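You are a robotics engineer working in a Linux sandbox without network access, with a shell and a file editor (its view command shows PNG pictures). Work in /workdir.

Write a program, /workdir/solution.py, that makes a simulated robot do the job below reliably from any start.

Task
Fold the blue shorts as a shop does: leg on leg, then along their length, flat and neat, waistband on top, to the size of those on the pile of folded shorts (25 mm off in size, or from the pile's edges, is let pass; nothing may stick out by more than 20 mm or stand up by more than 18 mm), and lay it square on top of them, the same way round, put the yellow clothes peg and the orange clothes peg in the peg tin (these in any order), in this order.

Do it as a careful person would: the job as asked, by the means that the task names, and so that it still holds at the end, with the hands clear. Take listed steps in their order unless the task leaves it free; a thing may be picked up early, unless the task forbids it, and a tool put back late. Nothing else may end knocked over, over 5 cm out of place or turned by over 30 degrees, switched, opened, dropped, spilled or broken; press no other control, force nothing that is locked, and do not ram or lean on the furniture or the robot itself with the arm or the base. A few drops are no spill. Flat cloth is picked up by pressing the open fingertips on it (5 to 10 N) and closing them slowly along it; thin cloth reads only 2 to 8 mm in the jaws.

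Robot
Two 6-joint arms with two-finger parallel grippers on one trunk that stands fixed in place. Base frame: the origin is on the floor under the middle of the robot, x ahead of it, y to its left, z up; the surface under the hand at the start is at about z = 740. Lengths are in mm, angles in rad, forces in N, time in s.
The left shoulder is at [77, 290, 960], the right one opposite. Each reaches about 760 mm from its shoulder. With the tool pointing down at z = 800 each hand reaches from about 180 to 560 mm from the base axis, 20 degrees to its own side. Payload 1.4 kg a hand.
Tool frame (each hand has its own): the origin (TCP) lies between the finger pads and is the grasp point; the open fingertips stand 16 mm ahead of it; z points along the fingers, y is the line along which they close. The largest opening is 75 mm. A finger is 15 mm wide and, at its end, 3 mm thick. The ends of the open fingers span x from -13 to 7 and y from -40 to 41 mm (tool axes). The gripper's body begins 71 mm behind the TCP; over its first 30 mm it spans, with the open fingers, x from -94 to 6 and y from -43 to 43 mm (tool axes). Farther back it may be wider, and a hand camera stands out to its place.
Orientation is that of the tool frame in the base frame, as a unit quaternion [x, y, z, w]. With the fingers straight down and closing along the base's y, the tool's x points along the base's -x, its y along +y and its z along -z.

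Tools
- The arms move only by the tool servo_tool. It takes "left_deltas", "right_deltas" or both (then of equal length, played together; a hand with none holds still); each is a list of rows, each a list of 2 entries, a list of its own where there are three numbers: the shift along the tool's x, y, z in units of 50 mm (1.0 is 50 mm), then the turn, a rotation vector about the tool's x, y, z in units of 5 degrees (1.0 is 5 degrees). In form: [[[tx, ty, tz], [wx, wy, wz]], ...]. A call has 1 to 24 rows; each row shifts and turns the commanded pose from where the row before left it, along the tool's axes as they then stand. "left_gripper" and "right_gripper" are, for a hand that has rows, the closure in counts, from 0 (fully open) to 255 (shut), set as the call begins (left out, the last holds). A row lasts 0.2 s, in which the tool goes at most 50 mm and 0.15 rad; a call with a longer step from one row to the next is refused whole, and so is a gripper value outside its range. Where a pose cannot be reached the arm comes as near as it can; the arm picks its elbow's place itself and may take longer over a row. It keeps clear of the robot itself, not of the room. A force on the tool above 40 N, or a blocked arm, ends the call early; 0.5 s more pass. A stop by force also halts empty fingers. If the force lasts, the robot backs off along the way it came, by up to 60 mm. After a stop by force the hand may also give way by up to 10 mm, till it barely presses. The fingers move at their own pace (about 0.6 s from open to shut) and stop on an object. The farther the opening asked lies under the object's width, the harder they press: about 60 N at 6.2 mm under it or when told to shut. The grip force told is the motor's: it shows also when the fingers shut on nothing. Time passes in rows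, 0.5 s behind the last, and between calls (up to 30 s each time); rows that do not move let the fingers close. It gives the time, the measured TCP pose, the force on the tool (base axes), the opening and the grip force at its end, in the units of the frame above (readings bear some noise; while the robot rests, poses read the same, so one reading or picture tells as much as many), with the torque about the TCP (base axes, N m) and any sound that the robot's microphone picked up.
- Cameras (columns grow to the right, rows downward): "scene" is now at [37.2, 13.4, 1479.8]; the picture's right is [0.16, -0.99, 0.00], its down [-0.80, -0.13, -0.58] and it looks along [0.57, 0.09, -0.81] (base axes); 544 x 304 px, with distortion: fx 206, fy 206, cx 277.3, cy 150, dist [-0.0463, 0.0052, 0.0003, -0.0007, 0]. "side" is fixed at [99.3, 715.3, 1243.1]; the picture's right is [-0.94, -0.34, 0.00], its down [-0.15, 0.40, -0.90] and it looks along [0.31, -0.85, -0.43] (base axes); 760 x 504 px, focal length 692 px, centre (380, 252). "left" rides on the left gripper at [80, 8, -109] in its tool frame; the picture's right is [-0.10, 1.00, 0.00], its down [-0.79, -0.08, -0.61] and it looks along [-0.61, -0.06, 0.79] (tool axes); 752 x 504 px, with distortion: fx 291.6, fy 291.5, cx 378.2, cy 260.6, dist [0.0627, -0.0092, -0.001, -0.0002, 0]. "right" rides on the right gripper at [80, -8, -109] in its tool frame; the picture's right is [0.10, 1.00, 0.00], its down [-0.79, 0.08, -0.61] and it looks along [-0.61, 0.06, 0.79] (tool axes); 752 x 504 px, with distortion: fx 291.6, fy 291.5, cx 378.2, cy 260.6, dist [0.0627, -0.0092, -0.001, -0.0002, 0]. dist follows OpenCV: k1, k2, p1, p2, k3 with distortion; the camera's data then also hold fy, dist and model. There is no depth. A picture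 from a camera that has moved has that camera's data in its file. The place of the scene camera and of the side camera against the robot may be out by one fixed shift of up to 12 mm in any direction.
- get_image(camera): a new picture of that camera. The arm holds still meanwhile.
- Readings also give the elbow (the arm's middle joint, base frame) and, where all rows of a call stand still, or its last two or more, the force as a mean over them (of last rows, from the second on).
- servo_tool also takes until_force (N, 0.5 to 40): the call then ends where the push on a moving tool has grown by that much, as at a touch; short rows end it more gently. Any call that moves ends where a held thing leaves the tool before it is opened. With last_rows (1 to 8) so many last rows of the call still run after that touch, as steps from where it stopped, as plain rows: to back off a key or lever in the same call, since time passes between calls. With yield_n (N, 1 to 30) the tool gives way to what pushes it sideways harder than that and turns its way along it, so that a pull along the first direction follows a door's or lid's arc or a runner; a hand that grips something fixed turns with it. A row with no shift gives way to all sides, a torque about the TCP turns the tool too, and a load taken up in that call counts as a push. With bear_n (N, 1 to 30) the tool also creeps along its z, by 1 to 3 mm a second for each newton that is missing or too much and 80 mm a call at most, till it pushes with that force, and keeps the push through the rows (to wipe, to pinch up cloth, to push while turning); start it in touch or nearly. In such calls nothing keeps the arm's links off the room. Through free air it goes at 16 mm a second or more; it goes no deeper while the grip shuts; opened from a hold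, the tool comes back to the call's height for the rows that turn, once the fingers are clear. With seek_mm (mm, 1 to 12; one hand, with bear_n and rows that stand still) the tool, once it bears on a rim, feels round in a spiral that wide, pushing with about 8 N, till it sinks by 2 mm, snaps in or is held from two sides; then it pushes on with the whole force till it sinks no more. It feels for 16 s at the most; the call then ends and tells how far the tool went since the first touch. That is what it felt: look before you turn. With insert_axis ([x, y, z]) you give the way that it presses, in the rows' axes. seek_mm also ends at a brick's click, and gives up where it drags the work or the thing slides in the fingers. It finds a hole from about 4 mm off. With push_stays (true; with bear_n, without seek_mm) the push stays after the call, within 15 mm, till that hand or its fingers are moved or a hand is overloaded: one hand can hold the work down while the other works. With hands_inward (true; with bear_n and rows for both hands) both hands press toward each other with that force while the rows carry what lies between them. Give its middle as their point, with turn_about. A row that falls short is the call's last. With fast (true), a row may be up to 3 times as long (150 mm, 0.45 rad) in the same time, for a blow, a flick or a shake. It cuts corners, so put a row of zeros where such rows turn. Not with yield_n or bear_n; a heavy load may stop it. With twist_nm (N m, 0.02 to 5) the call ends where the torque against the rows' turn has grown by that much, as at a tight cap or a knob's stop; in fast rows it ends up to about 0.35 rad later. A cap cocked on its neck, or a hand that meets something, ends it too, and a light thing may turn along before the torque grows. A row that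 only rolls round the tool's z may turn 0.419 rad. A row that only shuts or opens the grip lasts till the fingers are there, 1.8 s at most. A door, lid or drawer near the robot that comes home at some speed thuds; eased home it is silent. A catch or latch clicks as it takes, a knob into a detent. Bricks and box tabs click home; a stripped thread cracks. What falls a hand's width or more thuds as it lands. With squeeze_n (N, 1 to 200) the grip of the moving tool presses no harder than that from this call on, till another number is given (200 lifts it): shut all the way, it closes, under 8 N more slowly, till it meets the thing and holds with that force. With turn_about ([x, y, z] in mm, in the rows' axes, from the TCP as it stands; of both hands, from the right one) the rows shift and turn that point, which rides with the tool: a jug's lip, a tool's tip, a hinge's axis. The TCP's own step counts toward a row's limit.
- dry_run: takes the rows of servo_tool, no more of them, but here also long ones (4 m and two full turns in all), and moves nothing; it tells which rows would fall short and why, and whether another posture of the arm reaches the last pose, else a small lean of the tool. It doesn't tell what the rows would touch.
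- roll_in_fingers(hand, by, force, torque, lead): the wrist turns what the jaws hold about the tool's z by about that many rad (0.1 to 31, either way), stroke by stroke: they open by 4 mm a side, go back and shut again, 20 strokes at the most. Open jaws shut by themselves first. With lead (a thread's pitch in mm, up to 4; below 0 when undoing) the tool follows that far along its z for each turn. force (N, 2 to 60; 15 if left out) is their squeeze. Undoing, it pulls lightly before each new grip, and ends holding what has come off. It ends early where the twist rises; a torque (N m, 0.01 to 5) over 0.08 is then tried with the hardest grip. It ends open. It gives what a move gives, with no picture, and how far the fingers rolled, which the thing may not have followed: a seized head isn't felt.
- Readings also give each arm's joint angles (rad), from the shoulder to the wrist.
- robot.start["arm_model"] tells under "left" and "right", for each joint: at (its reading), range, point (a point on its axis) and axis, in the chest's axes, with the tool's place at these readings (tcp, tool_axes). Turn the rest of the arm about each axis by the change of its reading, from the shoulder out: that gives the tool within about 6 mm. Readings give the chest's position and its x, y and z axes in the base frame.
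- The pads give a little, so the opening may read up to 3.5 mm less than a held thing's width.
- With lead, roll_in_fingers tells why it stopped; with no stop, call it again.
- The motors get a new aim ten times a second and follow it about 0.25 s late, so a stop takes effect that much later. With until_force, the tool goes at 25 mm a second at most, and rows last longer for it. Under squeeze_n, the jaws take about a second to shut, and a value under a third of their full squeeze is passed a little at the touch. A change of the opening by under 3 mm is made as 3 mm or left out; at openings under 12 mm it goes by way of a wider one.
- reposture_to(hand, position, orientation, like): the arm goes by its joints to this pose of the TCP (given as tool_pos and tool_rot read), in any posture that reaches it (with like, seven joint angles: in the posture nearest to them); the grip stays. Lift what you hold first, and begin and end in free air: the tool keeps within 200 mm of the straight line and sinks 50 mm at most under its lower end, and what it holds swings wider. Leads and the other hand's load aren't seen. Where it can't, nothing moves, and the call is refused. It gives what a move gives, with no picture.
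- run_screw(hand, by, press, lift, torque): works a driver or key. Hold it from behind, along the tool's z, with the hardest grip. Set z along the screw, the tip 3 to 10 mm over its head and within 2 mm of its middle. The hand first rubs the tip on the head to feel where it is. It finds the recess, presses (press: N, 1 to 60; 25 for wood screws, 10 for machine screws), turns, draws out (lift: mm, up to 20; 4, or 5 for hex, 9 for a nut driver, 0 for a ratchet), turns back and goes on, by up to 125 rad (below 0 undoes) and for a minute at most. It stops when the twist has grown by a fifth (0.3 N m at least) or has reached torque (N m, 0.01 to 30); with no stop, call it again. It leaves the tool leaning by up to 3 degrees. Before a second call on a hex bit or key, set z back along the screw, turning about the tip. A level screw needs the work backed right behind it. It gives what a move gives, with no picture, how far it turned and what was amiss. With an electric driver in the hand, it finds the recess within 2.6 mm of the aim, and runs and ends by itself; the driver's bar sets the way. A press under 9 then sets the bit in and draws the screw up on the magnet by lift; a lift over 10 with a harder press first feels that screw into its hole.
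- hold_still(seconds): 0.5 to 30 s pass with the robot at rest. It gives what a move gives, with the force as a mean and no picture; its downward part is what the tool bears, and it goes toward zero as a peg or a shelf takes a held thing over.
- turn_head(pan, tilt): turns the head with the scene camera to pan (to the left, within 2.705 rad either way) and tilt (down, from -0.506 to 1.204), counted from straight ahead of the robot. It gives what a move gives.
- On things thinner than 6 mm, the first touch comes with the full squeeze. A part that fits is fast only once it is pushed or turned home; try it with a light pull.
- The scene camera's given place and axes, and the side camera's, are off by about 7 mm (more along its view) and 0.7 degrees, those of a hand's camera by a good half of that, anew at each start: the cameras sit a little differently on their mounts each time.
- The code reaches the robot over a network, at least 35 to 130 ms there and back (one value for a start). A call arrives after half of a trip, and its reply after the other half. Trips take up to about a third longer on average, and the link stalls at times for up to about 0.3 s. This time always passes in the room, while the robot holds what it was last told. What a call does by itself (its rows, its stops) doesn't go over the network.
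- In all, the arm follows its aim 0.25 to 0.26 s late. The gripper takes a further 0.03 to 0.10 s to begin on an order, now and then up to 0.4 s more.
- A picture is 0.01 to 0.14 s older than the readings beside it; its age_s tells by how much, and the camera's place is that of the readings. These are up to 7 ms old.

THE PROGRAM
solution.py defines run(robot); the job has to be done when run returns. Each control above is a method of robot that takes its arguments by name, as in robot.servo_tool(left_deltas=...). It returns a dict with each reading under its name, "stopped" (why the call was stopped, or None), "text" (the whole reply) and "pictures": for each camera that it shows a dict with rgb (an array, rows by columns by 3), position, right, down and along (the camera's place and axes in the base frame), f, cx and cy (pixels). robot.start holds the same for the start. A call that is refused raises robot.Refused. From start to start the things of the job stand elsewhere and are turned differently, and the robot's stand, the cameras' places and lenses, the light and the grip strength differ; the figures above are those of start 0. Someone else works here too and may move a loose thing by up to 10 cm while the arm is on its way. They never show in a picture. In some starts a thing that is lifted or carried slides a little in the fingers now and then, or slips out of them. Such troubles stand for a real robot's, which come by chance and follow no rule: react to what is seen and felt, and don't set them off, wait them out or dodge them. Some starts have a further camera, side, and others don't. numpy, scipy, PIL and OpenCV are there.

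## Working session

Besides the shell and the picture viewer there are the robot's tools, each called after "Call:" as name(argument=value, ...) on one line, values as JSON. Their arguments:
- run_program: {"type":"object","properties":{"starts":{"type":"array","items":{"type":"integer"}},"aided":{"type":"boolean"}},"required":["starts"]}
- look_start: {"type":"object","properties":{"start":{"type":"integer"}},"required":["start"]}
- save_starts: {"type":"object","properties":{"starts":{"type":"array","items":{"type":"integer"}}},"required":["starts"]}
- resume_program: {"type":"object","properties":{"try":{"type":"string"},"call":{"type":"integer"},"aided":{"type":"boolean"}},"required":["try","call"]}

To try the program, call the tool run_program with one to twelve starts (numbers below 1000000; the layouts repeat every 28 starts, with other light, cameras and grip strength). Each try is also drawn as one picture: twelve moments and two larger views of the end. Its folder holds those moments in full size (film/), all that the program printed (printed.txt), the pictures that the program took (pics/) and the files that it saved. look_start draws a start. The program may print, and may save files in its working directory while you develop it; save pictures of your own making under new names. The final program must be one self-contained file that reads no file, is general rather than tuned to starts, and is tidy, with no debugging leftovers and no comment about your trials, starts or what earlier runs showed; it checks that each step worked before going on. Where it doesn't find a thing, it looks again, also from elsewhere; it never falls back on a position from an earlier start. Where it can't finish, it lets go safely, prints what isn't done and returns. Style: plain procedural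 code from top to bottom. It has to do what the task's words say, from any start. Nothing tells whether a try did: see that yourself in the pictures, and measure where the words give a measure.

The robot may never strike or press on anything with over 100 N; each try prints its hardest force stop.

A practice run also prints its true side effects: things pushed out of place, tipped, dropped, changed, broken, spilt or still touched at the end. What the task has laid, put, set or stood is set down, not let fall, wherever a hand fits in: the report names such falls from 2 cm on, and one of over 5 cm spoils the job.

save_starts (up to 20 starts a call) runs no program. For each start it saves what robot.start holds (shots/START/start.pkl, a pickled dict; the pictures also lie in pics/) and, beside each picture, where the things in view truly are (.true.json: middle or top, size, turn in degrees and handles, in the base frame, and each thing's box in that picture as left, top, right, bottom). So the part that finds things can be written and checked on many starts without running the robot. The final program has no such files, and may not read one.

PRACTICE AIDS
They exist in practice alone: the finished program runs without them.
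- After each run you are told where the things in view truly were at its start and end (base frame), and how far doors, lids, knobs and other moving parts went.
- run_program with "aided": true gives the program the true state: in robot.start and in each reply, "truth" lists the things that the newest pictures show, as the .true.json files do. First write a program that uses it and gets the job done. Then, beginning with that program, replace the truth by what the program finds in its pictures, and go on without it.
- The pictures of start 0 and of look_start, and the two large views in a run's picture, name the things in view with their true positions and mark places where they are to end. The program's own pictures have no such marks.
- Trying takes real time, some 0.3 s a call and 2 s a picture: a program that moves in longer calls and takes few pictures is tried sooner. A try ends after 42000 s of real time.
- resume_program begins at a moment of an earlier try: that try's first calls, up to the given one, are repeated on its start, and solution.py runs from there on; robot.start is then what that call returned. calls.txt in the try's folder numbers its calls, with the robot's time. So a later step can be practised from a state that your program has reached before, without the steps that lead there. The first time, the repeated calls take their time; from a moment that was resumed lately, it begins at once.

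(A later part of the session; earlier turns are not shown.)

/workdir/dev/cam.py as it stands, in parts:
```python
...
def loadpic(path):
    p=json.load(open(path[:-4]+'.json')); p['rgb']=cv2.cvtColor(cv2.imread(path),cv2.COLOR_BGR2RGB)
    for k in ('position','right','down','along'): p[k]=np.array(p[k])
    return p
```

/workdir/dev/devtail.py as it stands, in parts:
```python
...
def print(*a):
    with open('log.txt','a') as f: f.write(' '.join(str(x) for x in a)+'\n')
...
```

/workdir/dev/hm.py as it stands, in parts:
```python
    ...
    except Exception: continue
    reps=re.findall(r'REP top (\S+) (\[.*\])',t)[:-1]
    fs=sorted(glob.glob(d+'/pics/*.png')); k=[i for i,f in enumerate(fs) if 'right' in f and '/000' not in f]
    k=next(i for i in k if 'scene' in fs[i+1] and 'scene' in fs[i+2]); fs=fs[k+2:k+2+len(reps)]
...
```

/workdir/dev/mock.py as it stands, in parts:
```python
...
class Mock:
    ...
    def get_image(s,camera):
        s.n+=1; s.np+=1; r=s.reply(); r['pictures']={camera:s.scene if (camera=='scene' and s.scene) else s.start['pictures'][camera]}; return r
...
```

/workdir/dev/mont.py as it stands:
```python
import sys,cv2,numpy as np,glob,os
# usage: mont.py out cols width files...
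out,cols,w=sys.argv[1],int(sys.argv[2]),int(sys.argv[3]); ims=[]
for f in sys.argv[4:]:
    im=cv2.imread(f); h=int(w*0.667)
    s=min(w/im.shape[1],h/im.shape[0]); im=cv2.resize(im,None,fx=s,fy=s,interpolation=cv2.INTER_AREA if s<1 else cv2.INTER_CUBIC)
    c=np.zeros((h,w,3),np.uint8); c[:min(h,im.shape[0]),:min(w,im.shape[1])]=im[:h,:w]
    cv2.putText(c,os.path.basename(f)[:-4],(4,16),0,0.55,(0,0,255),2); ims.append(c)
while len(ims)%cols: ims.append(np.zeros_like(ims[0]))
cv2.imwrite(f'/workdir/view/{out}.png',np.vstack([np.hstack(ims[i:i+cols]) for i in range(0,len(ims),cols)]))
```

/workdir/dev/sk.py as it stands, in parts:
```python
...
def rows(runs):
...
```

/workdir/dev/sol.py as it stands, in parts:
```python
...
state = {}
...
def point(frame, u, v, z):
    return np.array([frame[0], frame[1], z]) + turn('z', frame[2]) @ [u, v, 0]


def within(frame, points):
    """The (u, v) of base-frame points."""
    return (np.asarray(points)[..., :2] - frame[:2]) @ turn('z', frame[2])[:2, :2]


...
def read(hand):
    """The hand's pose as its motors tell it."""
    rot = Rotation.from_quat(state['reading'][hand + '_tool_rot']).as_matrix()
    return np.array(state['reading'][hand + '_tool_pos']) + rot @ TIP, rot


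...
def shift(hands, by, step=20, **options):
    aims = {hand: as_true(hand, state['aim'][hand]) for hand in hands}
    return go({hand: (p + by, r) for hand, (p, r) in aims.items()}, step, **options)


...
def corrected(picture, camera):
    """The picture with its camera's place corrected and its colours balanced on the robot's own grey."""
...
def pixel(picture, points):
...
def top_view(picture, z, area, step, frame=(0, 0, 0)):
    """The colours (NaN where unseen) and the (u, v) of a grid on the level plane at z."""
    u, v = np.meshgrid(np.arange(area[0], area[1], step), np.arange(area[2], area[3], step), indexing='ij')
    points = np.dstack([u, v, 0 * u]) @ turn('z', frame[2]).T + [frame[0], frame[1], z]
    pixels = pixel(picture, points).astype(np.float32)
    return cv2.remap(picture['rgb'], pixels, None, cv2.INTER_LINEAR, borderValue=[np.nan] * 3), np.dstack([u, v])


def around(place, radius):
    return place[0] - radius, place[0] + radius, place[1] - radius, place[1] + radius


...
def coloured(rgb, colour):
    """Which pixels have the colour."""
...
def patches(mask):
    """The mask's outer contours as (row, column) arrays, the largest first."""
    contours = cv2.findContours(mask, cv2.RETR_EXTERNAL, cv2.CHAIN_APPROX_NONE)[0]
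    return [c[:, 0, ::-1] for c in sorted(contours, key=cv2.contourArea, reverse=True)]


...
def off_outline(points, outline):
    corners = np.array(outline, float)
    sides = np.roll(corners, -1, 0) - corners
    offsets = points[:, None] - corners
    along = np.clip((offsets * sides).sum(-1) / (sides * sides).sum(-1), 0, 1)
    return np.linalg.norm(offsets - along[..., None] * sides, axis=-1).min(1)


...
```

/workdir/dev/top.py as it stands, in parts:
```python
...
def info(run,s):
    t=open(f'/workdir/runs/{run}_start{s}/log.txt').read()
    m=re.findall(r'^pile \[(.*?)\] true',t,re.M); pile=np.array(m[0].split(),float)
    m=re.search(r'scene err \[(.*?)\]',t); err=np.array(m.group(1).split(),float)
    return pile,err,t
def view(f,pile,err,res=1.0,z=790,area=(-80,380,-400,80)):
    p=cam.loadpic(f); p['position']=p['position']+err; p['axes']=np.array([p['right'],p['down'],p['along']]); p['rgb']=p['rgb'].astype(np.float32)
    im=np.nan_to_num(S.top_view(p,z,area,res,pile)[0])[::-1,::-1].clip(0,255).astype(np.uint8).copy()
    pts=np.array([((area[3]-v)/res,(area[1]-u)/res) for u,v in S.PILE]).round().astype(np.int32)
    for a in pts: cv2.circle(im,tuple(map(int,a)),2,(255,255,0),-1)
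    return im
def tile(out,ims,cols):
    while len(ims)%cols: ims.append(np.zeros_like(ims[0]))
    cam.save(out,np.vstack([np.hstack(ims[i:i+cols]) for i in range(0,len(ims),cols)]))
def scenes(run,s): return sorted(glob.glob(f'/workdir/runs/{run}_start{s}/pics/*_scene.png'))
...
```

```bash
cd /workdir/dev; ls ../runs/034_start598/pics/*.png | xargs -n1 basename | tr '\n' ' '; python3 mont.py b1 2 750 ../runs/034_start581/pics/062_left.png ../runs/034_start581/pics/063_right.png ../runs/034_start581/pics/059_left.png ../runs/034_start581/pics/055_right.png; python3 sk.py 028 034
```

```text
000_left.png 000_right.png 000_scene.png 000_side.png 003_scene.png 004_scene.png 005_scene.png 008_left.png 013_left.png 018_left.png 051_scene.png 052_scene.png 055_left.png 056_right.png 060_left.png 061_right.png 073_scene.png 080_scene.png 090_scene.png 091_scene.png 092_scene.png 093_scene.png 096_right.png 098_right.png 104_right.png 109_right.png 118_right.png 121_scene.png 122_scene.png 123_scene.png 126_right.png 128_right.png 133_right.png 137_right.png 146_right.png 028 532 L0  neck-waist  -8 neckv -16 waist 281 hem 226 | press u 211 205 pinch 226 207 near 30 27 | blue x  -5 -13 red x  -7  -8
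028 533 L1  neck-waist  -2 neckv -20 waist 288 hem 221 | press u 208 208 pinch 218 209 near 28 33 | blue x   8  -7 red x -21 -12
034 561 L1  neck-waist -15 neckv  -1 waist 281 hem 216 | press u 208 207 pinch 214 206 near 28 31 | blue x   5   2 red x  -1   5
028 535 L3  neck-waist   3 neckv -25 waist 284 hem 221 | press u 209 207 pinch 215 208 near 29 32 | blue x  -7  -7 red x  -9  -3
028 538 L6  neck-waist -14 neckv  -7 waist 288 hem 217 | press u 210 205 pinch 216 206 near 28 28 | blue x   0   5 red x   2   3
034 566 L6  neck-waist -15 neckv   9 waist 285 hem 205 | press u 210 206 pinch 225 206 near 27 28 | blue x   4  -2 red x   2  -8
028 540 L8  neck-waist   8 neckv -24 waist 288 hem 216 | press u 209 208 pinch 214 204 near 30 29 | blue x  -1  -7 red x  -8 -10
028 541 L9  neck-waist -29 neckv  22 waist 275 hem 202 | press u 212 209 pinch 218 212 near 27 29 | blue x   5   2 red x -12  -7
034 569 L9  neck-waist -25 neckv  13 waist 281 hem 191 | press u 209 207 pinch 221 209 near 34 28 | blue x   7   5 red x   1   2
034 570 L10 neck-waist   1 neckv -21 waist 288 hem 177 | press u 213 210 pinch 224 216 near 30 36 | blue x   1   1 red x -22 -17
034 598 L10 neck-waist -32 neckv   5 waist 298 hem  94 | press u 210 203 pinch 220 205 near 30 34 | blue x -11  20 red x -15   5
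034 571 L11 neck-waist  -6 neckv  -3 waist 289 hem 199 | press u 210 208 pinch 218 211 near 38 35 | blue x -17   1 red x   4  -3
034 599 L11 neck-waist -12 neckv  -5 waist 295 hem 187 | press u 208 207 pinch 213 204 near 38 38 | blue x  -9  -2 red x   2  -2
034 572 L12 neck-waist  -6 neckv -11 waist 295 hem 183 | press u 208 206 pinch 227 214 near 31 31 | blue x   0  -1 red x -14 -15
034 576 L16 neck-waist   8 neckv -30 waist 275 hem 190 | press u 209 207 pinch 217 213 near 32 29 | blue x -12  -1 red x  -6   5
028 549 L17 neck-waist   7 neckv -25 waist 292 hem 204 | press u 209 207 pinch 217 207 near 38 30 | blue x  -4  -7 red x -13  -5
028 553 L21 neck-waist   9 neckv -34 waist 297 hem 223 | press u 212 209 pinch 223 211 near 30 32 | blue x   8  -3 red x -19  -3
034 581 L21 neck-waist  33 neckv -62 waist 285 hem 204 | press u 209 204 pinch 215 212 near 32 30 | blue x  13  -6 red x -13   2
028 554 L22 neck-waist   2 neckv -23 waist 285 hem 209 | press u 209 207 pinch 212 207 near 29 28 | blue x  -5  -7 red x  -8  -7
028 556 L24 neck-waist  -7 neckv  -4 waist 277 hem 188 | press u 210 213 pinch 222 216 near 27 30 | blue x   3   1 red x   1  -2
028 558 L26 neck-waist -28 neckv  13 waist 295 hem 210 | press u 208 211 pinch 218 215 near 32 33 | blue x -11   9 red x  -3  -9
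034 586 L26 neck-waist -17 neckv  16 waist 291 hem 218 | press u 210 209 pinch 215 212 near 30 31 | blue x -10  -7 red x  -1 -19
034 614 L26 neck-waist  -5 neckv  -7 waist 293 hem 210 | press u 209 207 pinch 213 211 near 29 29 | blue x   1  -8 red x   5  -9
```

View /workdir/view/b1.png

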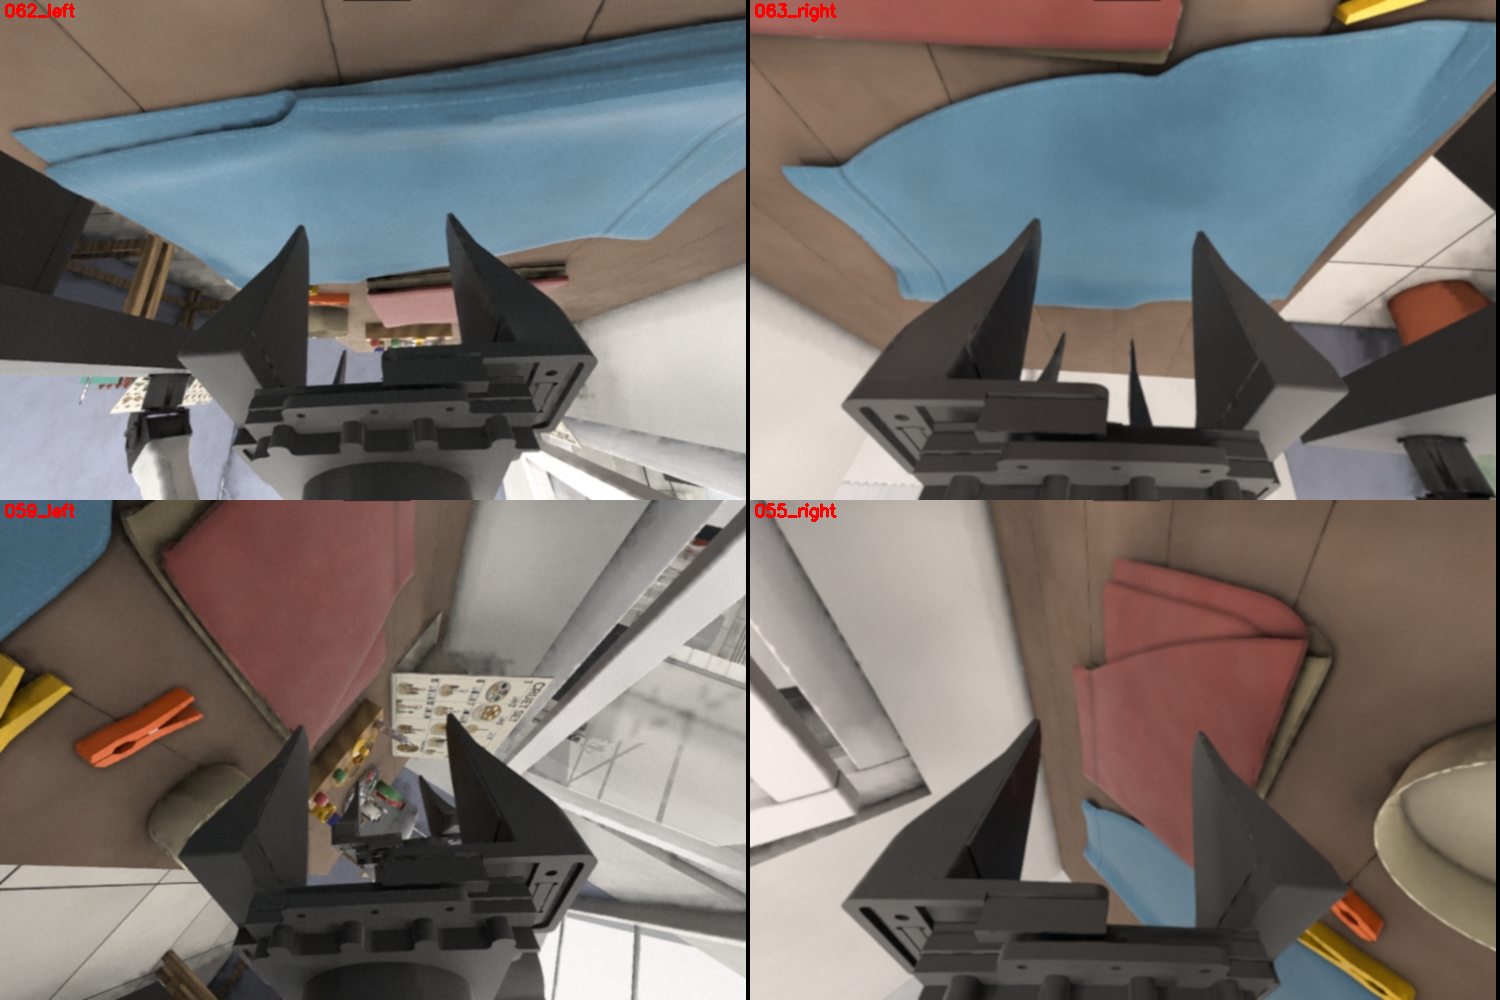

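```bash
cd /workdir/dev; cat > lay.py <<'E'
"""lay.py out run starts: top views at the first lay-out measurement and at the end, with the true points"""
import sys,re,ast,glob,numpy as np,cv2,cam,top,sol as S
out,run=sys.argv[1:3]; ims=[]
for s in sys.argv[3:]:
    pile,err,t=top.info(run,s); fs=top.scenes(run,s)
    hand=[f for f in sorted(glob.glob(f'/workdir/runs/{run}_start{s}/pics/*_right.png'))][2]
    fs=[f for f in fs if f>hand]
    tp=np.array(re.findall(r'^pile .* true \[(.*?)\]',t,re.M)[0].split(),float)
    reps=re.findall(r'REP top (\S+) (\[.*\])\n +box (\[\[.*?\]\])',t)
    for f,r in ((fs[1],reps[0]),(fs[len(reps)],reps[-1])):
        area=(-80,380,-400,80); res=1.25
        im=top.view(f,pile,err,res,area=area)
        for k,c in ((1,(0,255,0)),(2,(255,0,255))):
            for u,v,z in ast.literal_eval(r[k])[:5 if k==1 else 4]: cv2.circle(im,(int((area[3]-v)/res),int((area[1]-u)/res)),3,c,1)
        cv2.putText(im,s+' '+f.split('/')[-1][:3],(4,16),0,0.6,(255,255,0),2); ims.append(im)
top.tile(out,ims,4)
E
python3 lay.py l1 034 581 598 569 586 576 561
```

```text
(no output)
```

View /workdir/view/l1.png

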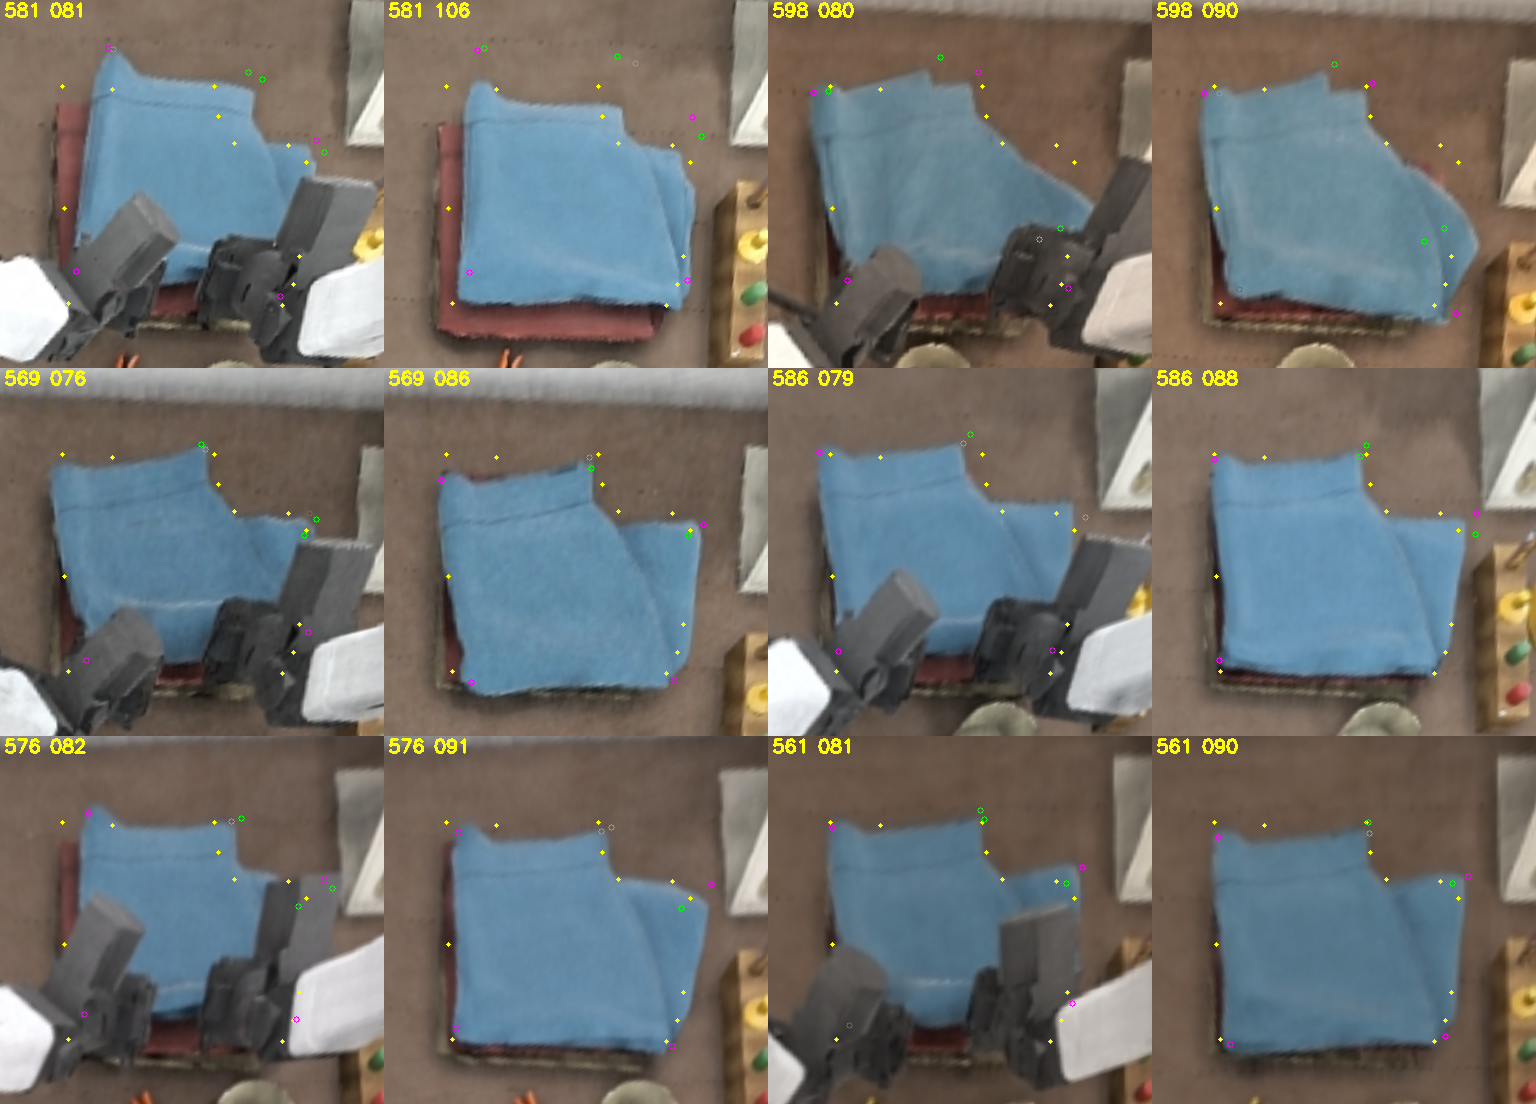

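```bash
cd /workdir/dev; cat > dat.py <<'E'
"""dataset: per run the final packet's edges (scene picture, pile frame), the applied hand errors and the pictures used"""
import sys,re,ast,glob,pickle,numpy as np,cv2,cam,top,sol as S,sk
np.set_printoptions(precision=1,suppress=True,linewidth=220)
def load(f,camera,err):
    S.state['camera error']={camera:np.array(err,float)}; return S.corrected(cam.loadpic(f),camera)
def line(x,y):
    k=np.ones(len(x),bool)
    for _ in range(4):
        p=np.polyfit(x[k],y[k],1); r=y-np.polyval(p,x); k=abs(r)<max(3,2*np.median(abs(r)))
    return p
def edges(pic,pile):
    rgb,uv=S.top_view(pic,788,(-80,420,-420,120),1.0,pile); b=cv2.morphologyEx(S.coloured(rgb,'blue'),cv2.MORPH_OPEN,np.ones((5,5)))>0; u,v=uv[:,0,0],uv[0,:,1]
    L=np.where(b,v,-420).max(1); k=(u>40)&(u<235); pl=line(u[k],L[k])
    N=np.where(b,u[:,None],420).min(0); k=(v<pl[1]-25)&(v>pl[1]-255); pn=line(v[k],N[k])
    F=np.where(b,u[:,None],-80).max(0); l=np.polyval(pl,260); k=(v<l-45)&(v>l-160); pf=line(v[k],F[k])
    return pl,pn,pf
if __name__=='__main__':
    R=sk.rows(sys.argv[1:]); out=[]
    for r in R:
        d=f"/workdir/runs/{r['run']}_start{r['s']}"; t=open(d+'/log.txt').read()
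        reps=re.findall(r'REP top (\S+) (\[.*\])\n +box (\[\[.*?\]\])',t); ls=re.findall(r'^Laid out: waistband at (\d+) \(least (\d+)\), left edge at (-?\d+)',t,re.M)
        rs=sorted(glob.glob(d+'/pics/*_right.png'))[1:]; lf=sorted(glob.glob(d+'/pics/*_left.png'))[1:]; sc=top.scenes(r['run'],r['s'])
        nr=len(re.findall('locate right red',t)); nb=len(re.findall('locate right blue',t))
        r['pics']=dict(rightred=rs[nr-1],rightblue=rs[nr+nb-1],leftblue=lf[-1],leftred=lf[-1-len(re.findall('locate left blue',t[t.index('halved'):]))])
        r['pics']['halved']=[f for f in sc if f<rs[0]][-1]; after=[f for f in sc if f>r['pics']['rightblue']]
        r['pics']['laid']=after[1]; r['pics']['final']=after[len(reps)]
        r['mount']=np.array(re.findall(r'mount \[(.*?)\]',t)[-1].split(),float)
        r['reps']=[(float(a),np.array(ast.literal_eval(b)),np.array(ast.literal_eval(c))) for a,b,c in reps]; r['laid']=np.array(ls,float)
        r['down']=[sk.A(x) for x in re.findall(r'\| . \[(.*?)\]',re.findall(r'^sag.*',t[:t.index('\nrelease')],re.M)[-1])]
        r['rel']=[sk.A(x) for x in re.findall(r'\| . \[(.*?)\]',re.findall(r'^release.*',t,re.M)[0])]
        r['tpile']=np.array(re.findall(r'^pile .* true \[(.*?)\]',t,re.M)[0].split(),float)
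        r['edges']=pl,pn,pf=edges(load(r['pics']['final'],'scene',r['err']),r['pile']); out.append(r)
        h=[S.within(r['pile'],p) for p in r['rel']]; hs=(h[0][0]-h[1][0])/(h[0][1]-h[1][1])
        r['handskew']=hs; r['h']=h
        print(r['run'],r['s'],'L%-2d'%(r['s']%28),'deg: left %5.1f near %5.1f far %5.1f hands %5.1f'%tuple(np.degrees([pl[0],-pn[0],-pf[0],-hs])),'| near u %4.0f (hands %3.0f) left v0 %4.0f (hand %3.0f) far u %4.0f'%(np.polyval(pn,-135),(h[0][0]+h[1][0])/2,np.polyval(pl,20),h[0][1],np.polyval(pf,-100)),'| red',r['E']['leftred'][:3],r['E']['rightred'][:3],'n',len(ls))
    pickle.dump(out,open('dat.pkl','wb'))
E
python3 dat.py 025 027 028 034
```

```text
025 450 L2  deg: left   8.9 near   1.7 far   9.3 hands  -0.5 | near u    5 (hands  14) left v0  -10 (hand -29) far u  280 | red [-10.  13.   2.] [-12.   6.   4.] n 0
025 452 L4  deg: left   3.5 near   6.3 far   2.6 hands  -0.2 | near u   11 (hands  14) left v0  -22 (hand -33) far u  270 | red [-13.  21.   3.] [-11.   9.   1.] n 0
025 456 L8  deg: left   4.3 near   0.7 far   2.8 hands  -1.2 | near u   -0 (hands  16) left v0  -14 (hand -33) far u  271 | red [ 4. 17.  6.] [-10.   5.  -3.] n 0
025 457 L9  deg: left  12.7 near   9.9 far  15.6 hands  -1.7 | near u   -6 (hands  19) left v0   -5 (hand -35) far u  259 | red [-7.  0. 31.] [-6.  1. 13.] n 0
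025 459 L11 deg: left   3.0 near  -3.9 far   2.2 hands  -0.4 | near u    9 (hands  14) left v0  -21 (hand -33) far u  279 | red [ -2.  30. -13.] [ -5.   4. -11.] n 0
025 462 L14 deg: left   6.8 near   1.6 far   8.8 hands  -1.8 | near u   -6 (hands  15) left v0   -5 (hand -26) far u  269 | red [-1. 10.  7.] [-10.   9.  -4.] n 0
025 464 L16 deg: left   3.6 near  -2.1 far   6.2 hands   0.4 | near u    3 (hands  13) left v0  -11 (hand -27) far u  267 | red [ -4.  11. -18.] [  0.  -2. -23.] n 0
025 468 L20 deg: left   5.8 near   5.3 far  11.2 hands   0.3 | near u  -11 (hands  15) left v0   -7 (hand -23) far u  262 | red [-0.  9.  1.] [-12.  12. -20.] n 0
025 471 L23 deg: left   7.1 near   4.1 far   8.9 hands  -0.2 | near u    2 (hands  15) left v0  -12 (hand -31) far u  272 | red [-12.  21.  -6.] [-16.   7.  -4.] n 0
027 508 L4  deg: left   5.4 near   0.7 far   7.4 hands   0.4 | near u   -7 (hands  12) left v0  -18 (hand -25) far u  266 | red [-13.  16.   2.] [-9.  2. -0.] n 1
027 509 L5  deg: left   0.2 near   1.1 far   3.0 hands   0.3 | near u  -12 (hands  10) left v0  -15 (hand -23) far u  265 | red [-10.  17.  -4.] [ -4.   8. -17.] n 1
027 511 L7  deg: left  -3.8 near  -5.4 far  -3.7 hands   0.7 | near u    0 (hands  10) left v0   12 (hand   5) far u  274 | red [-11.  31.   6.] [-4.  9. 11.] n 3
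027 513 L9  deg: left  11.7 near   6.6 far  13.7 hands   0.9 | near u  -19 (hands  10) left v0  -19 (hand -26) far u  249 | red [-2. 10. 37.] [-3.  2.  6.] n 1
027 514 L10 deg: left   2.1 near   0.7 far   0.2 hands  -0.2 | near u   -1 (hands   9) left v0  -17 (hand -28) far u  279 | red [-3. 16. 11.] [-5.  5. 11.] n 1
027 516 L12 deg: left   8.2 near   1.4 far  10.6 hands  -0.3 | near u   -2 (hands  11) left v0  -23 (hand -23) far u  273 | red [-17.   9.  -1.] [-15.   1.  -4.] n 1
027 519 L15 deg: left   8.8 near   2.8 far   8.1 hands   0.8 | near u   -9 (hands  11) left v0  -17 (hand -24) far u  260 | red [-2. 15.  7.] [ -7.  16. -17.] n 1
027 520 L16 deg: left   4.8 near  -0.1 far   4.1 hands  -0.1 | near u   -1 (hands  11) left v0  -16 (hand -22) far u  261 | red [ -7.  24. -14.] [ -4.  11. -30.] n 1
027 523 L19 deg: left   1.1 near   1.7 far   4.1 hands   0.6 | near u  -14 (hands  13) left v0   -8 (hand -12) far u  266 | red [ 2. 13. 22.] [  5.   5. -19.] n 2
028 532 L0  deg: left   7.0 near   2.0 far   7.5 hands   0.9 | near u   -3 (hands  16) left v0  -24 (hand -26) far u  258 | red [-7. 20. -6.] [-8. 14.  2.] n 1
028 533 L1  deg: left   4.0 near   4.6 far   2.5 hands   2.5 | near u   -0 (hands  12) left v0  -16 (hand -19) far u  254 | red [-21.  18.  24.] [-12.  11. -31.] n 1
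028 535 L3  deg: left   2.5 near   1.0 far   5.3 hands   1.7 | near u   -2 (hands  17) left v0  -17 (hand -22) far u  261 | red [-9. 24. -0.] [ -3.   7. -27.] n 1
028 538 L6  deg: left   3.6 near  -1.6 far   8.6 hands  -3.3 | near u   -5 (hands  14) left v0   -2 (hand -23) far u  270 | red [ 2. 14.  8.] [ 3.  8. -9.] n 1
028 540 L8  deg: left   4.5 near   2.6 far   1.9 hands   2.4 | near u    2 (hands  12) left v0  -21 (hand -26) far u  267 | red [-8. 28. -3.] [-10.   8.  -4.] n 1
028 541 L9  deg: left   7.8 near   0.2 far   8.0 hands  -4.2 | near u  -14 (hands  14) left v0  -12 (hand -27) far u  246 | red [-12.  -8.  21.] [-7. -3.  8.] n 3
028 549 L17 deg: left   4.1 near  -3.8 far   7.7 hands   2.3 | near u    0 (hands  13) left v0  -22 (hand -25) far u  267 | red [-13.  33.  14.] [-5. 10. -7.] n 1
028 553 L21 deg: left   2.8 near  -3.0 far   1.7 hands   2.7 | near u    5 (hands  11) left v0  -19 (hand -22) far u  275 | red [-19.  17.   8.] [ -3.   6. -15.] n 1
028 554 L22 deg: left   3.5 near  -1.2 far   5.1 hands   0.2 | near u   -2 (hands  15) left v0  -17 (hand -28) far u  269 | red [-8. 19. -3.] [-7.  5. -2.] n 1
028 556 L24 deg: left   2.2 near   4.9 far   4.3 hands  -0.5 | near u  -11 (hands  12) left v0   -4 (hand -22) far u  251 | red [ 1. 19. 14.] [-2.  3. -7.] n 1
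028 558 L26 deg: left   6.6 near  -6.3 far   5.5 hands  -3.5 | near u   -1 (hands  12) left v0  -20 (hand -24) far u  259 | red [-3. 25. -7.] [-9. -3.  3.] n 1
034 561 L1  deg: left   5.1 near   4.8 far   6.2 hands  -0.6 | near u  -11 (hands  13) left v0  -15 (hand -23) far u  252 | red [-1.  5. 23.] [  5.   4. -21.] n 1
034 566 L6  deg: left   5.2 near   2.6 far   7.9 hands  -3.8 | near u   -8 (hands  14) left v0   -5 (hand -21) far u  265 | red [2. 6. 2.] [ -8.  16. -13.] n 1
034 569 L9  deg: left   7.7 near   2.6 far  10.5 hands  -3.7 | near u  -22 (hands  14) left v0  -14 (hand -29) far u  246 | red [ 1.  7. 32.] [2. 2. 2.] n 1
034 570 L10 deg: left   4.3 near   0.5 far   6.0 hands   1.9 | near u   -2 (hands  13) left v0  -20 (hand -25) far u  266 | red [-22.  17.  12.] [-17.   0.  10.] n 1
034 571 L11 deg: left   4.2 near  -6.0 far   5.3 hands  -2.9 | near u    1 (hands  10) left v0  -11 (hand -27) far u  263 | red [  4.  28. -12.] [-3.  2. -1.] n 1
034 572 L12 deg: left   4.0 near  -2.6 far   6.6 hands  -0.6 | near u   -2 (hands  13) left v0  -20 (hand -23) far u  272 | red [-14.  14.   3.] [-15.  -1.   0.] n 1
034 576 L16 deg: left   2.1 near  -3.1 far   3.2 hands   4.7 | near u   -7 (hands  14) left v0  -16 (hand -24) far u  249 | red [-6. 32. -2.] [  5.   4. -26.] n 1
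034 581 L21 deg: left  -1.8 near  -0.0 far  -1.4 hands   7.7 | near u    2 (hands  11) left v0  -19 (hand -27) far u  247 | red [-13.  16.  16.] [  2.   2. -14.] n 3
034 586 L26 deg: left   5.8 near   0.3 far   4.5 hands  -2.8 | near u   -3 (hands  13) left v0  -17 (hand -23) far u  263 | red [ -1.  20. -16.] [-19.  11.  -3.] n 1
034 598 L10 deg: left   9.5 near  -9.7 far  14.4 hands  -5.8 | near u   -0 (hands  12) left v0  -14 (hand -26) far u  278 | red [-15.  18.  16.] [ 5. 16.  4.] n 1
034 599 L11 deg: left   7.0 near  -4.1 far   6.3 hands   0.4 | near u    4 (hands  15) left v0  -29 (hand -29) far u  268 | red [  2.  28. -12.] [ -2.  10. -10.] n 1
034 614 L26 deg: left   3.4 near  -0.2 far   4.8 hands  -1.4 | near u   -2 (hands  12) left v0  -19 (hand -28) far u  269 | red [  5.  15. -15.] [-9.  8. -3.] n 1
```

```bash
cd /workdir/dev; cat > h1.py <<'E'

def run(robot):
    state.update({'robot': robot, 'reading': robot.start, 'head': None,
                  'camera error': {camera: np.zeros(3) for camera in ('scene', *HANDS)},
                  'hand error': {hand: (np.zeros(3), np.eye(3)) for hand in HANDS}})
    state['aim'] = {hand: read(hand) for hand in HANDS}
    for h in HANDS: robot.get_image(camera=h)
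    shift(HANDS,np.array([-14,0,-5]),12)
    for h in HANDS: robot.get_image(camera=h)
    robot.get_image(camera='scene')
E
cat sol.py h1.py > ../solution.py; grep -n -A4 dry_run ../runs/034_start569/calls.txt
```

```text
62:62 80.6 s dry_run
63-63 82.4 s servo_tool
64-64 85.2 s servo_tool
65-65 85.3 s get_image
66-66 86.8 s servo_tool
```

Call:
resume_program(try="034_start581", call=68, aided=true)

```text
start 581: the program ran to its end; ended at 88 s after 6 calls; force stops 0; side effects: line shorts is still touched; picture: runs/039_start581/film.png
truly, at the start (base frame, mm): blue shorts middle [553.0, 210.0, 743.0], its own corners (two of the hem, then the upper outer ends) [[315.0, -107.0, 746.0], [315.0, 527.0, 746.0], [795.0, 408.0, 747.0], [794.0, 15.0, 750.0]], the middle of its top edge [795.0, 210.0, 743.0], 100% lying open; yellow clothes peg middle [351.0, -143.0, 748.0], turned 14.0 degrees; peg tin top [353.0, -331.0, 744.0], turned -83.0 degrees; orange clothes peg middle [392.0, -205.0, 748.0], turned -17.0 degrees; peg tin middle [353.0, -331.0, 765.0], turned -83.0 degrees; folded red shorts middle [611.0, -267.0, 764.0], turned -88.0 degrees; red stopper middle [443.0, -495.0, 785.0], turned -90.0 degrees; folded beige shorts middle [604.0, -262.0, 748.0], turned -90.0 degrees; green stopper middle [495.0, -495.0, 785.0], turned -90.0 degrees
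truly, at the end (base frame, mm): blue shorts middle [603.0, -264.0, 784.0], its own corners (two of the hem, then the upper outer ends) [[667.0, -425.0, 776.0], [653.0, -435.0, 768.0], [743.0, -355.0, 781.0], [755.0, -337.0, 769.0]], the middle of its top edge [774.0, -166.0, 793.0], 30% lying open; yellow clothes peg middle [352.0, -146.0, 748.0], turned 8.0 degrees; peg tin top [353.0, -331.0, 744.0], turned -83.0 degrees; orange clothes peg middle [392.0, -205.0, 748.0], turned -17.0 degrees; green stopper middle [495.0, -495.0, 785.0], turned -90.0 degrees; peg tin middle [353.0, -331.0, 765.0], turned -83.0 degrees; folded beige shorts middle [604.0, -262.0, 748.0], turned -90.0 degrees; folded red shorts middle [611.0, -267.0, 764.0], turned -88.0 degrees; mustard lid middle [556.0, -495.0, 774.0], turned -90.0 degrees; cruet post middle [615.0, -495.0, 806.0], turned -90.0 degrees; mustard pot middle [435.0, -605.0, 762.0], turned -90.0 degrees; gallery plate middle [575.0, -632.0, 748.0], turned -90.0 degrees
```

```bash
cd /workdir/dev; ls ../runs/039_start581/pics; python3 mont.py b1 2 750 $(ls ../runs/039_start581/pics/*_{left,right}.png | sort | tail -4)
```

```text
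084_left.json
084_left.png
085_right.json
085_right.png
087_left.json
087_left.png
088_right.json
088_right.png
089_scene.json
089_scene.png
```

View /workdir/view/b1.png

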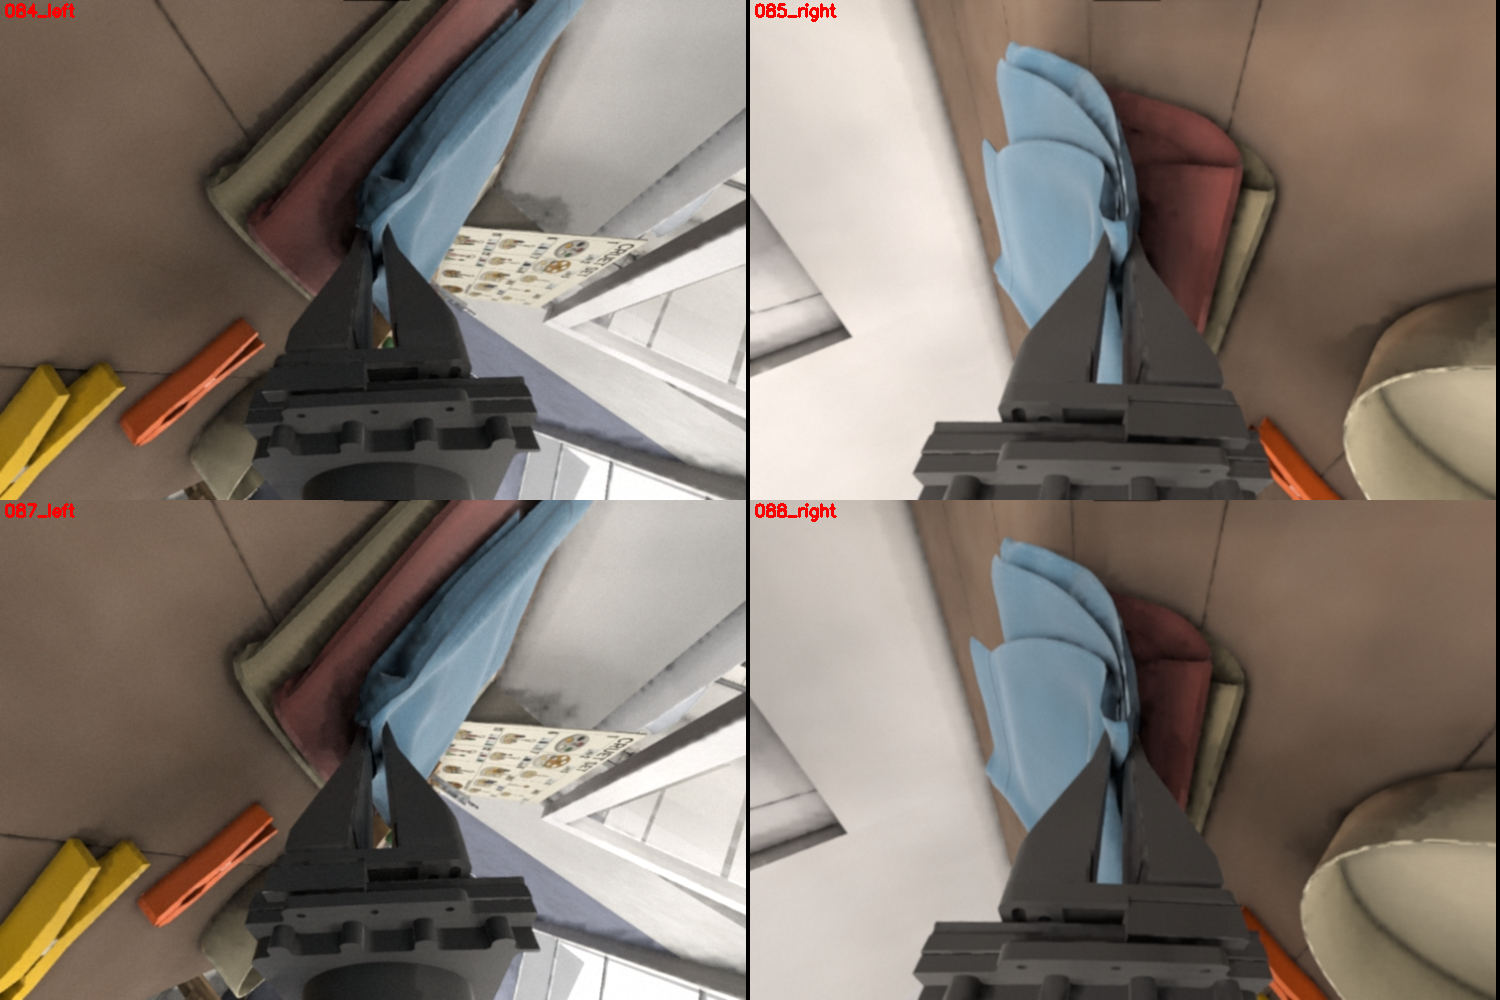

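```bash
cd /workdir/dev; cat > loc.py <<'E'
import json,numpy as np,cv2,cam,sol as S,dat
from scipy.optimize import least_squares
from scipy.spatial.transform import Rotation as Ro
MOUNT={'left':np.array([80,8,-109.]),'right':np.array([80,-8,-109.])}
def _axes():
    import pickle; st=cam.load(0); A={}
    for h in MOUNT:
        p=st['pictures'][h]; R=Ro.from_quat(st[h+'_tool_rot']).as_matrix(); A[h]=np.array([p['right'],p['down'],p['along']])@R; MOUNT[h]=R.T@(np.array(p['position'])-st[h+'_tool_pos'])
    return A
AX=_axes()
def shot(f,hand,mount=(0,0,0)):
    raw=cam.loadpic(f); ax=np.array([raw['right'],raw['down'],raw['along']]); R=Ro.from_matrix(ax.T@AX[hand]).as_matrix()
    tip=raw['position']-R@MOUNT[hand]+R@S.TIP
    return dat.load(f,hand,mount),tip,R
def edge_rays(pic,tip,colour,z,cover=None,radius=400,step=1.5):
    rgb,xy=S.top_view(pic,z,S.around(tip,radius),step)
    found=S.patches(cv2.morphologyEx(S.coloured(rgb,colour),cv2.MORPH_OPEN,np.ones((3,3))))
    h=S.coloured(rgb,'robot')|np.isnan(rgb[...,0])
    if cover: h=h|S.coloured(rgb,cover)
    h=cv2.morphologyEx(h,cv2.MORPH_OPEN,np.ones((5,5))); c=tuple(found[0][::2].T); real=cv2.dilate(h,np.ones((7,7)))[c]==0
    rays=np.column_stack([xy[c],np.full(len(real),z)])[real]-pic['position']; w=250*abs(rays[:,2])/(rays**2).sum(1)
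    return rays[w>0.15],np.minimum(w[w>0.15],1.5)
def landed(q,pic,tip,rot,rays,z):
    skew=rot@Ro.from_rotvec(q[3:6],degrees=True).as_matrix()@rot.T
    eye,t=tip+q[:3]+skew@(pic['position']-tip),rays@skew.T
    return eye+t*(z-eye[2])/t[:,2:]
def fit(views,z,outline,frame,prior=(12,12,8,2,2,2),q0=None,n=30):
    def gaps(q): return [S.off_outline(S.within(frame,landed(q,p,t,r,rays,z)),outline)*w for p,t,r,rays,w in views]
    def mis(q,tol): return np.concatenate([tol*np.sqrt(np.log1p((g/tol)**2))*np.sqrt(n/len(g)) for g in gaps(q)]+[q/prior])
    q=np.zeros(6) if q0 is None else q0
    for tol in (20,6,2): res=least_squares(mis,q,args=(tol,),x_scale=[4,4,4,1,1,1],max_nfev=40); q=res.x
    return q,[round((g<4).mean(),2) for g in gaps(q)]
def draw(views,q,z,outline,frame):
    ims=[]
    for pic,tip,rot,rays,w in views:
        im=np.clip(pic['rgb'],0,255).astype(np.uint8).copy()
        skew=rot@Ro.from_rotvec(q[3:6],degrees=True).as_matrix()@rot.T
        p2=dict(pic,position=tip+q[:3]+skew@(pic['position']-tip),axes=pic['axes']@skew.T)
        o=np.array(outline,float); pts=np.vstack([np.linspace(a,b,12) for a,b in zip(o,np.roll(o,-1,0))])
        for a in S.pixel(pic,rays+pic['position']): cv2.circle(im,tuple(map(int,a)),1,(0,255,0),-1)
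        for a in S.pixel(p2,np.array([S.point(frame,u,v,z) for u,v in pts])): cv2.circle(im,tuple(map(int,a)),2,(255,255,0),-1)
        ims.append(im)
    return ims
E
cat > t1.py <<'E'
import pickle,numpy as np,loc,sol as S,top
R=pickle.load(open('dat.pkl','rb')); r=[x for x in R if x['s']==581][0]; ims=[]
for h,fs in (('left',['084','087']),('right',['085','088'])):
    V=[]
    for f in [r['pics'][h+'red']]+[f'/workdir/runs/039_start581/pics/{n}_{h}.png' for n in fs]:
        p,t,R_=loc.shot(f,h,r['mount'] if h=='left' else (0,0,0)); V.append((p,t,R_,*loc.edge_rays(p,t,'red',766,'blue'))); print(h,t,len(V[-1][3]))
    for name,v in (('high',V[:1]),('near',V[1:2]),('down',V[2:]),('high+near',V[:2]),('all',V)):
        for prior in ((12,12,8,2,2,2),(20,20,20,4,4,4)): print(h,name,*loc.fit(v,766,S.PILE,r['pile'],np.array(prior)),end=' | ')
        print()
    ims+=loc.draw(V[:2],loc.fit(V[:2],766,S.PILE,r['pile'],np.array((20,20,20,4,4,4)))[0],766,S.PILE,r['pile'])
top.tile('b1',ims,2)
E
python3 t1.py
```

```text
left [ 469.3 -155.2  910.6] 270
left [ 517.6 -159.8  792.6] 136
left [ 504.9 -160.5  789.7] 141
left high [-13.7  14.5  13.8  -4.2  -0.5   0.6] [np.float64(0.64)] | left high [-8.1 18.2 61.   2.5  4.9  0.2] [np.float64(0.68)] | 
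left near [  2.1 -98.3 -62.6  -5.1  -2.8  -4.5] [np.float64(1.0)] | left near [  4.1 -97.9 -72.1  -4.    0.   -2.9] [np.float64(1.0)] | 
left down [ 13.2 -98.2 -59.9  -4.6  -3.2  -3.8] [np.float64(1.0)] | left down [ 14.6 -97.9 -69.3  -3.2  -0.6  -2.3] [np.float64(1.0)] | 
left high+near [   6.5 -103.5  -61.2   -9.3   -5.5    2.1] [np.float64(0.79), np.float64(1.0)] | left high+near [   6.1 -104.3  -61.8   -9.3   -5.8    2.9] [np.float64(0.8), np.float64(1.0)] | 
left all [  6.1 -90.9 -54.5  -7.8  -5.8   2. ] [np.float64(0.73), np.float64(0.38), np.float64(0.74)] | left all [  5.4 -93.7 -56.2  -8.   -6.4   3.3] [np.float64(0.78), np.float64(0.4), np.float64(0.74)] | 
right [ 502.9 -363.2  896.4] 385
right [ 509.  -361.7  814.9] 88
right [ 494.7 -361.3  811.1] 70
right high [  2.3   2.1 -14.3  -0.1   1.3   0.2] [np.float64(0.81)] | right high [  2.2   2.1 -17.4   0.5   1.1   0.6] [np.float64(0.81)] | 
right near [  74.9   51.7 -106.8    8.7   -6.4    6.2] [np.float64(1.0)] | right near [  70.3   48.3 -121.9    4.3   -3.7    3.1] [np.float64(1.0)] | 
right down [ 1.9  5.5 -4.9 -1.1  2.9 -1.1] [np.float64(0.84)] | right down [  80.9   48.5 -119.9    3.1   -4.1    2.3] [np.float64(1.0)] | 
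right high+near [ 2.1  5.2 -5.6 -1.6  2.6 -0.8] [np.float64(0.78), np.float64(0.8)] | right high+near [ 2.2  5.2 -5.6 -1.6  2.6 -0.8] [np.float64(0.78), np.float64(0.8)] | 
right all [ 1.9  5.3 -4.6 -1.6  2.7 -0.9] [np.float64(0.78), np.float64(0.8), np.float64(0.84)] | right all [ 1.9  5.4 -4.6 -1.6  2.7 -0.9] [np.float64(0.78), np.float64(0.8), np.float64(0.84)] | 
```

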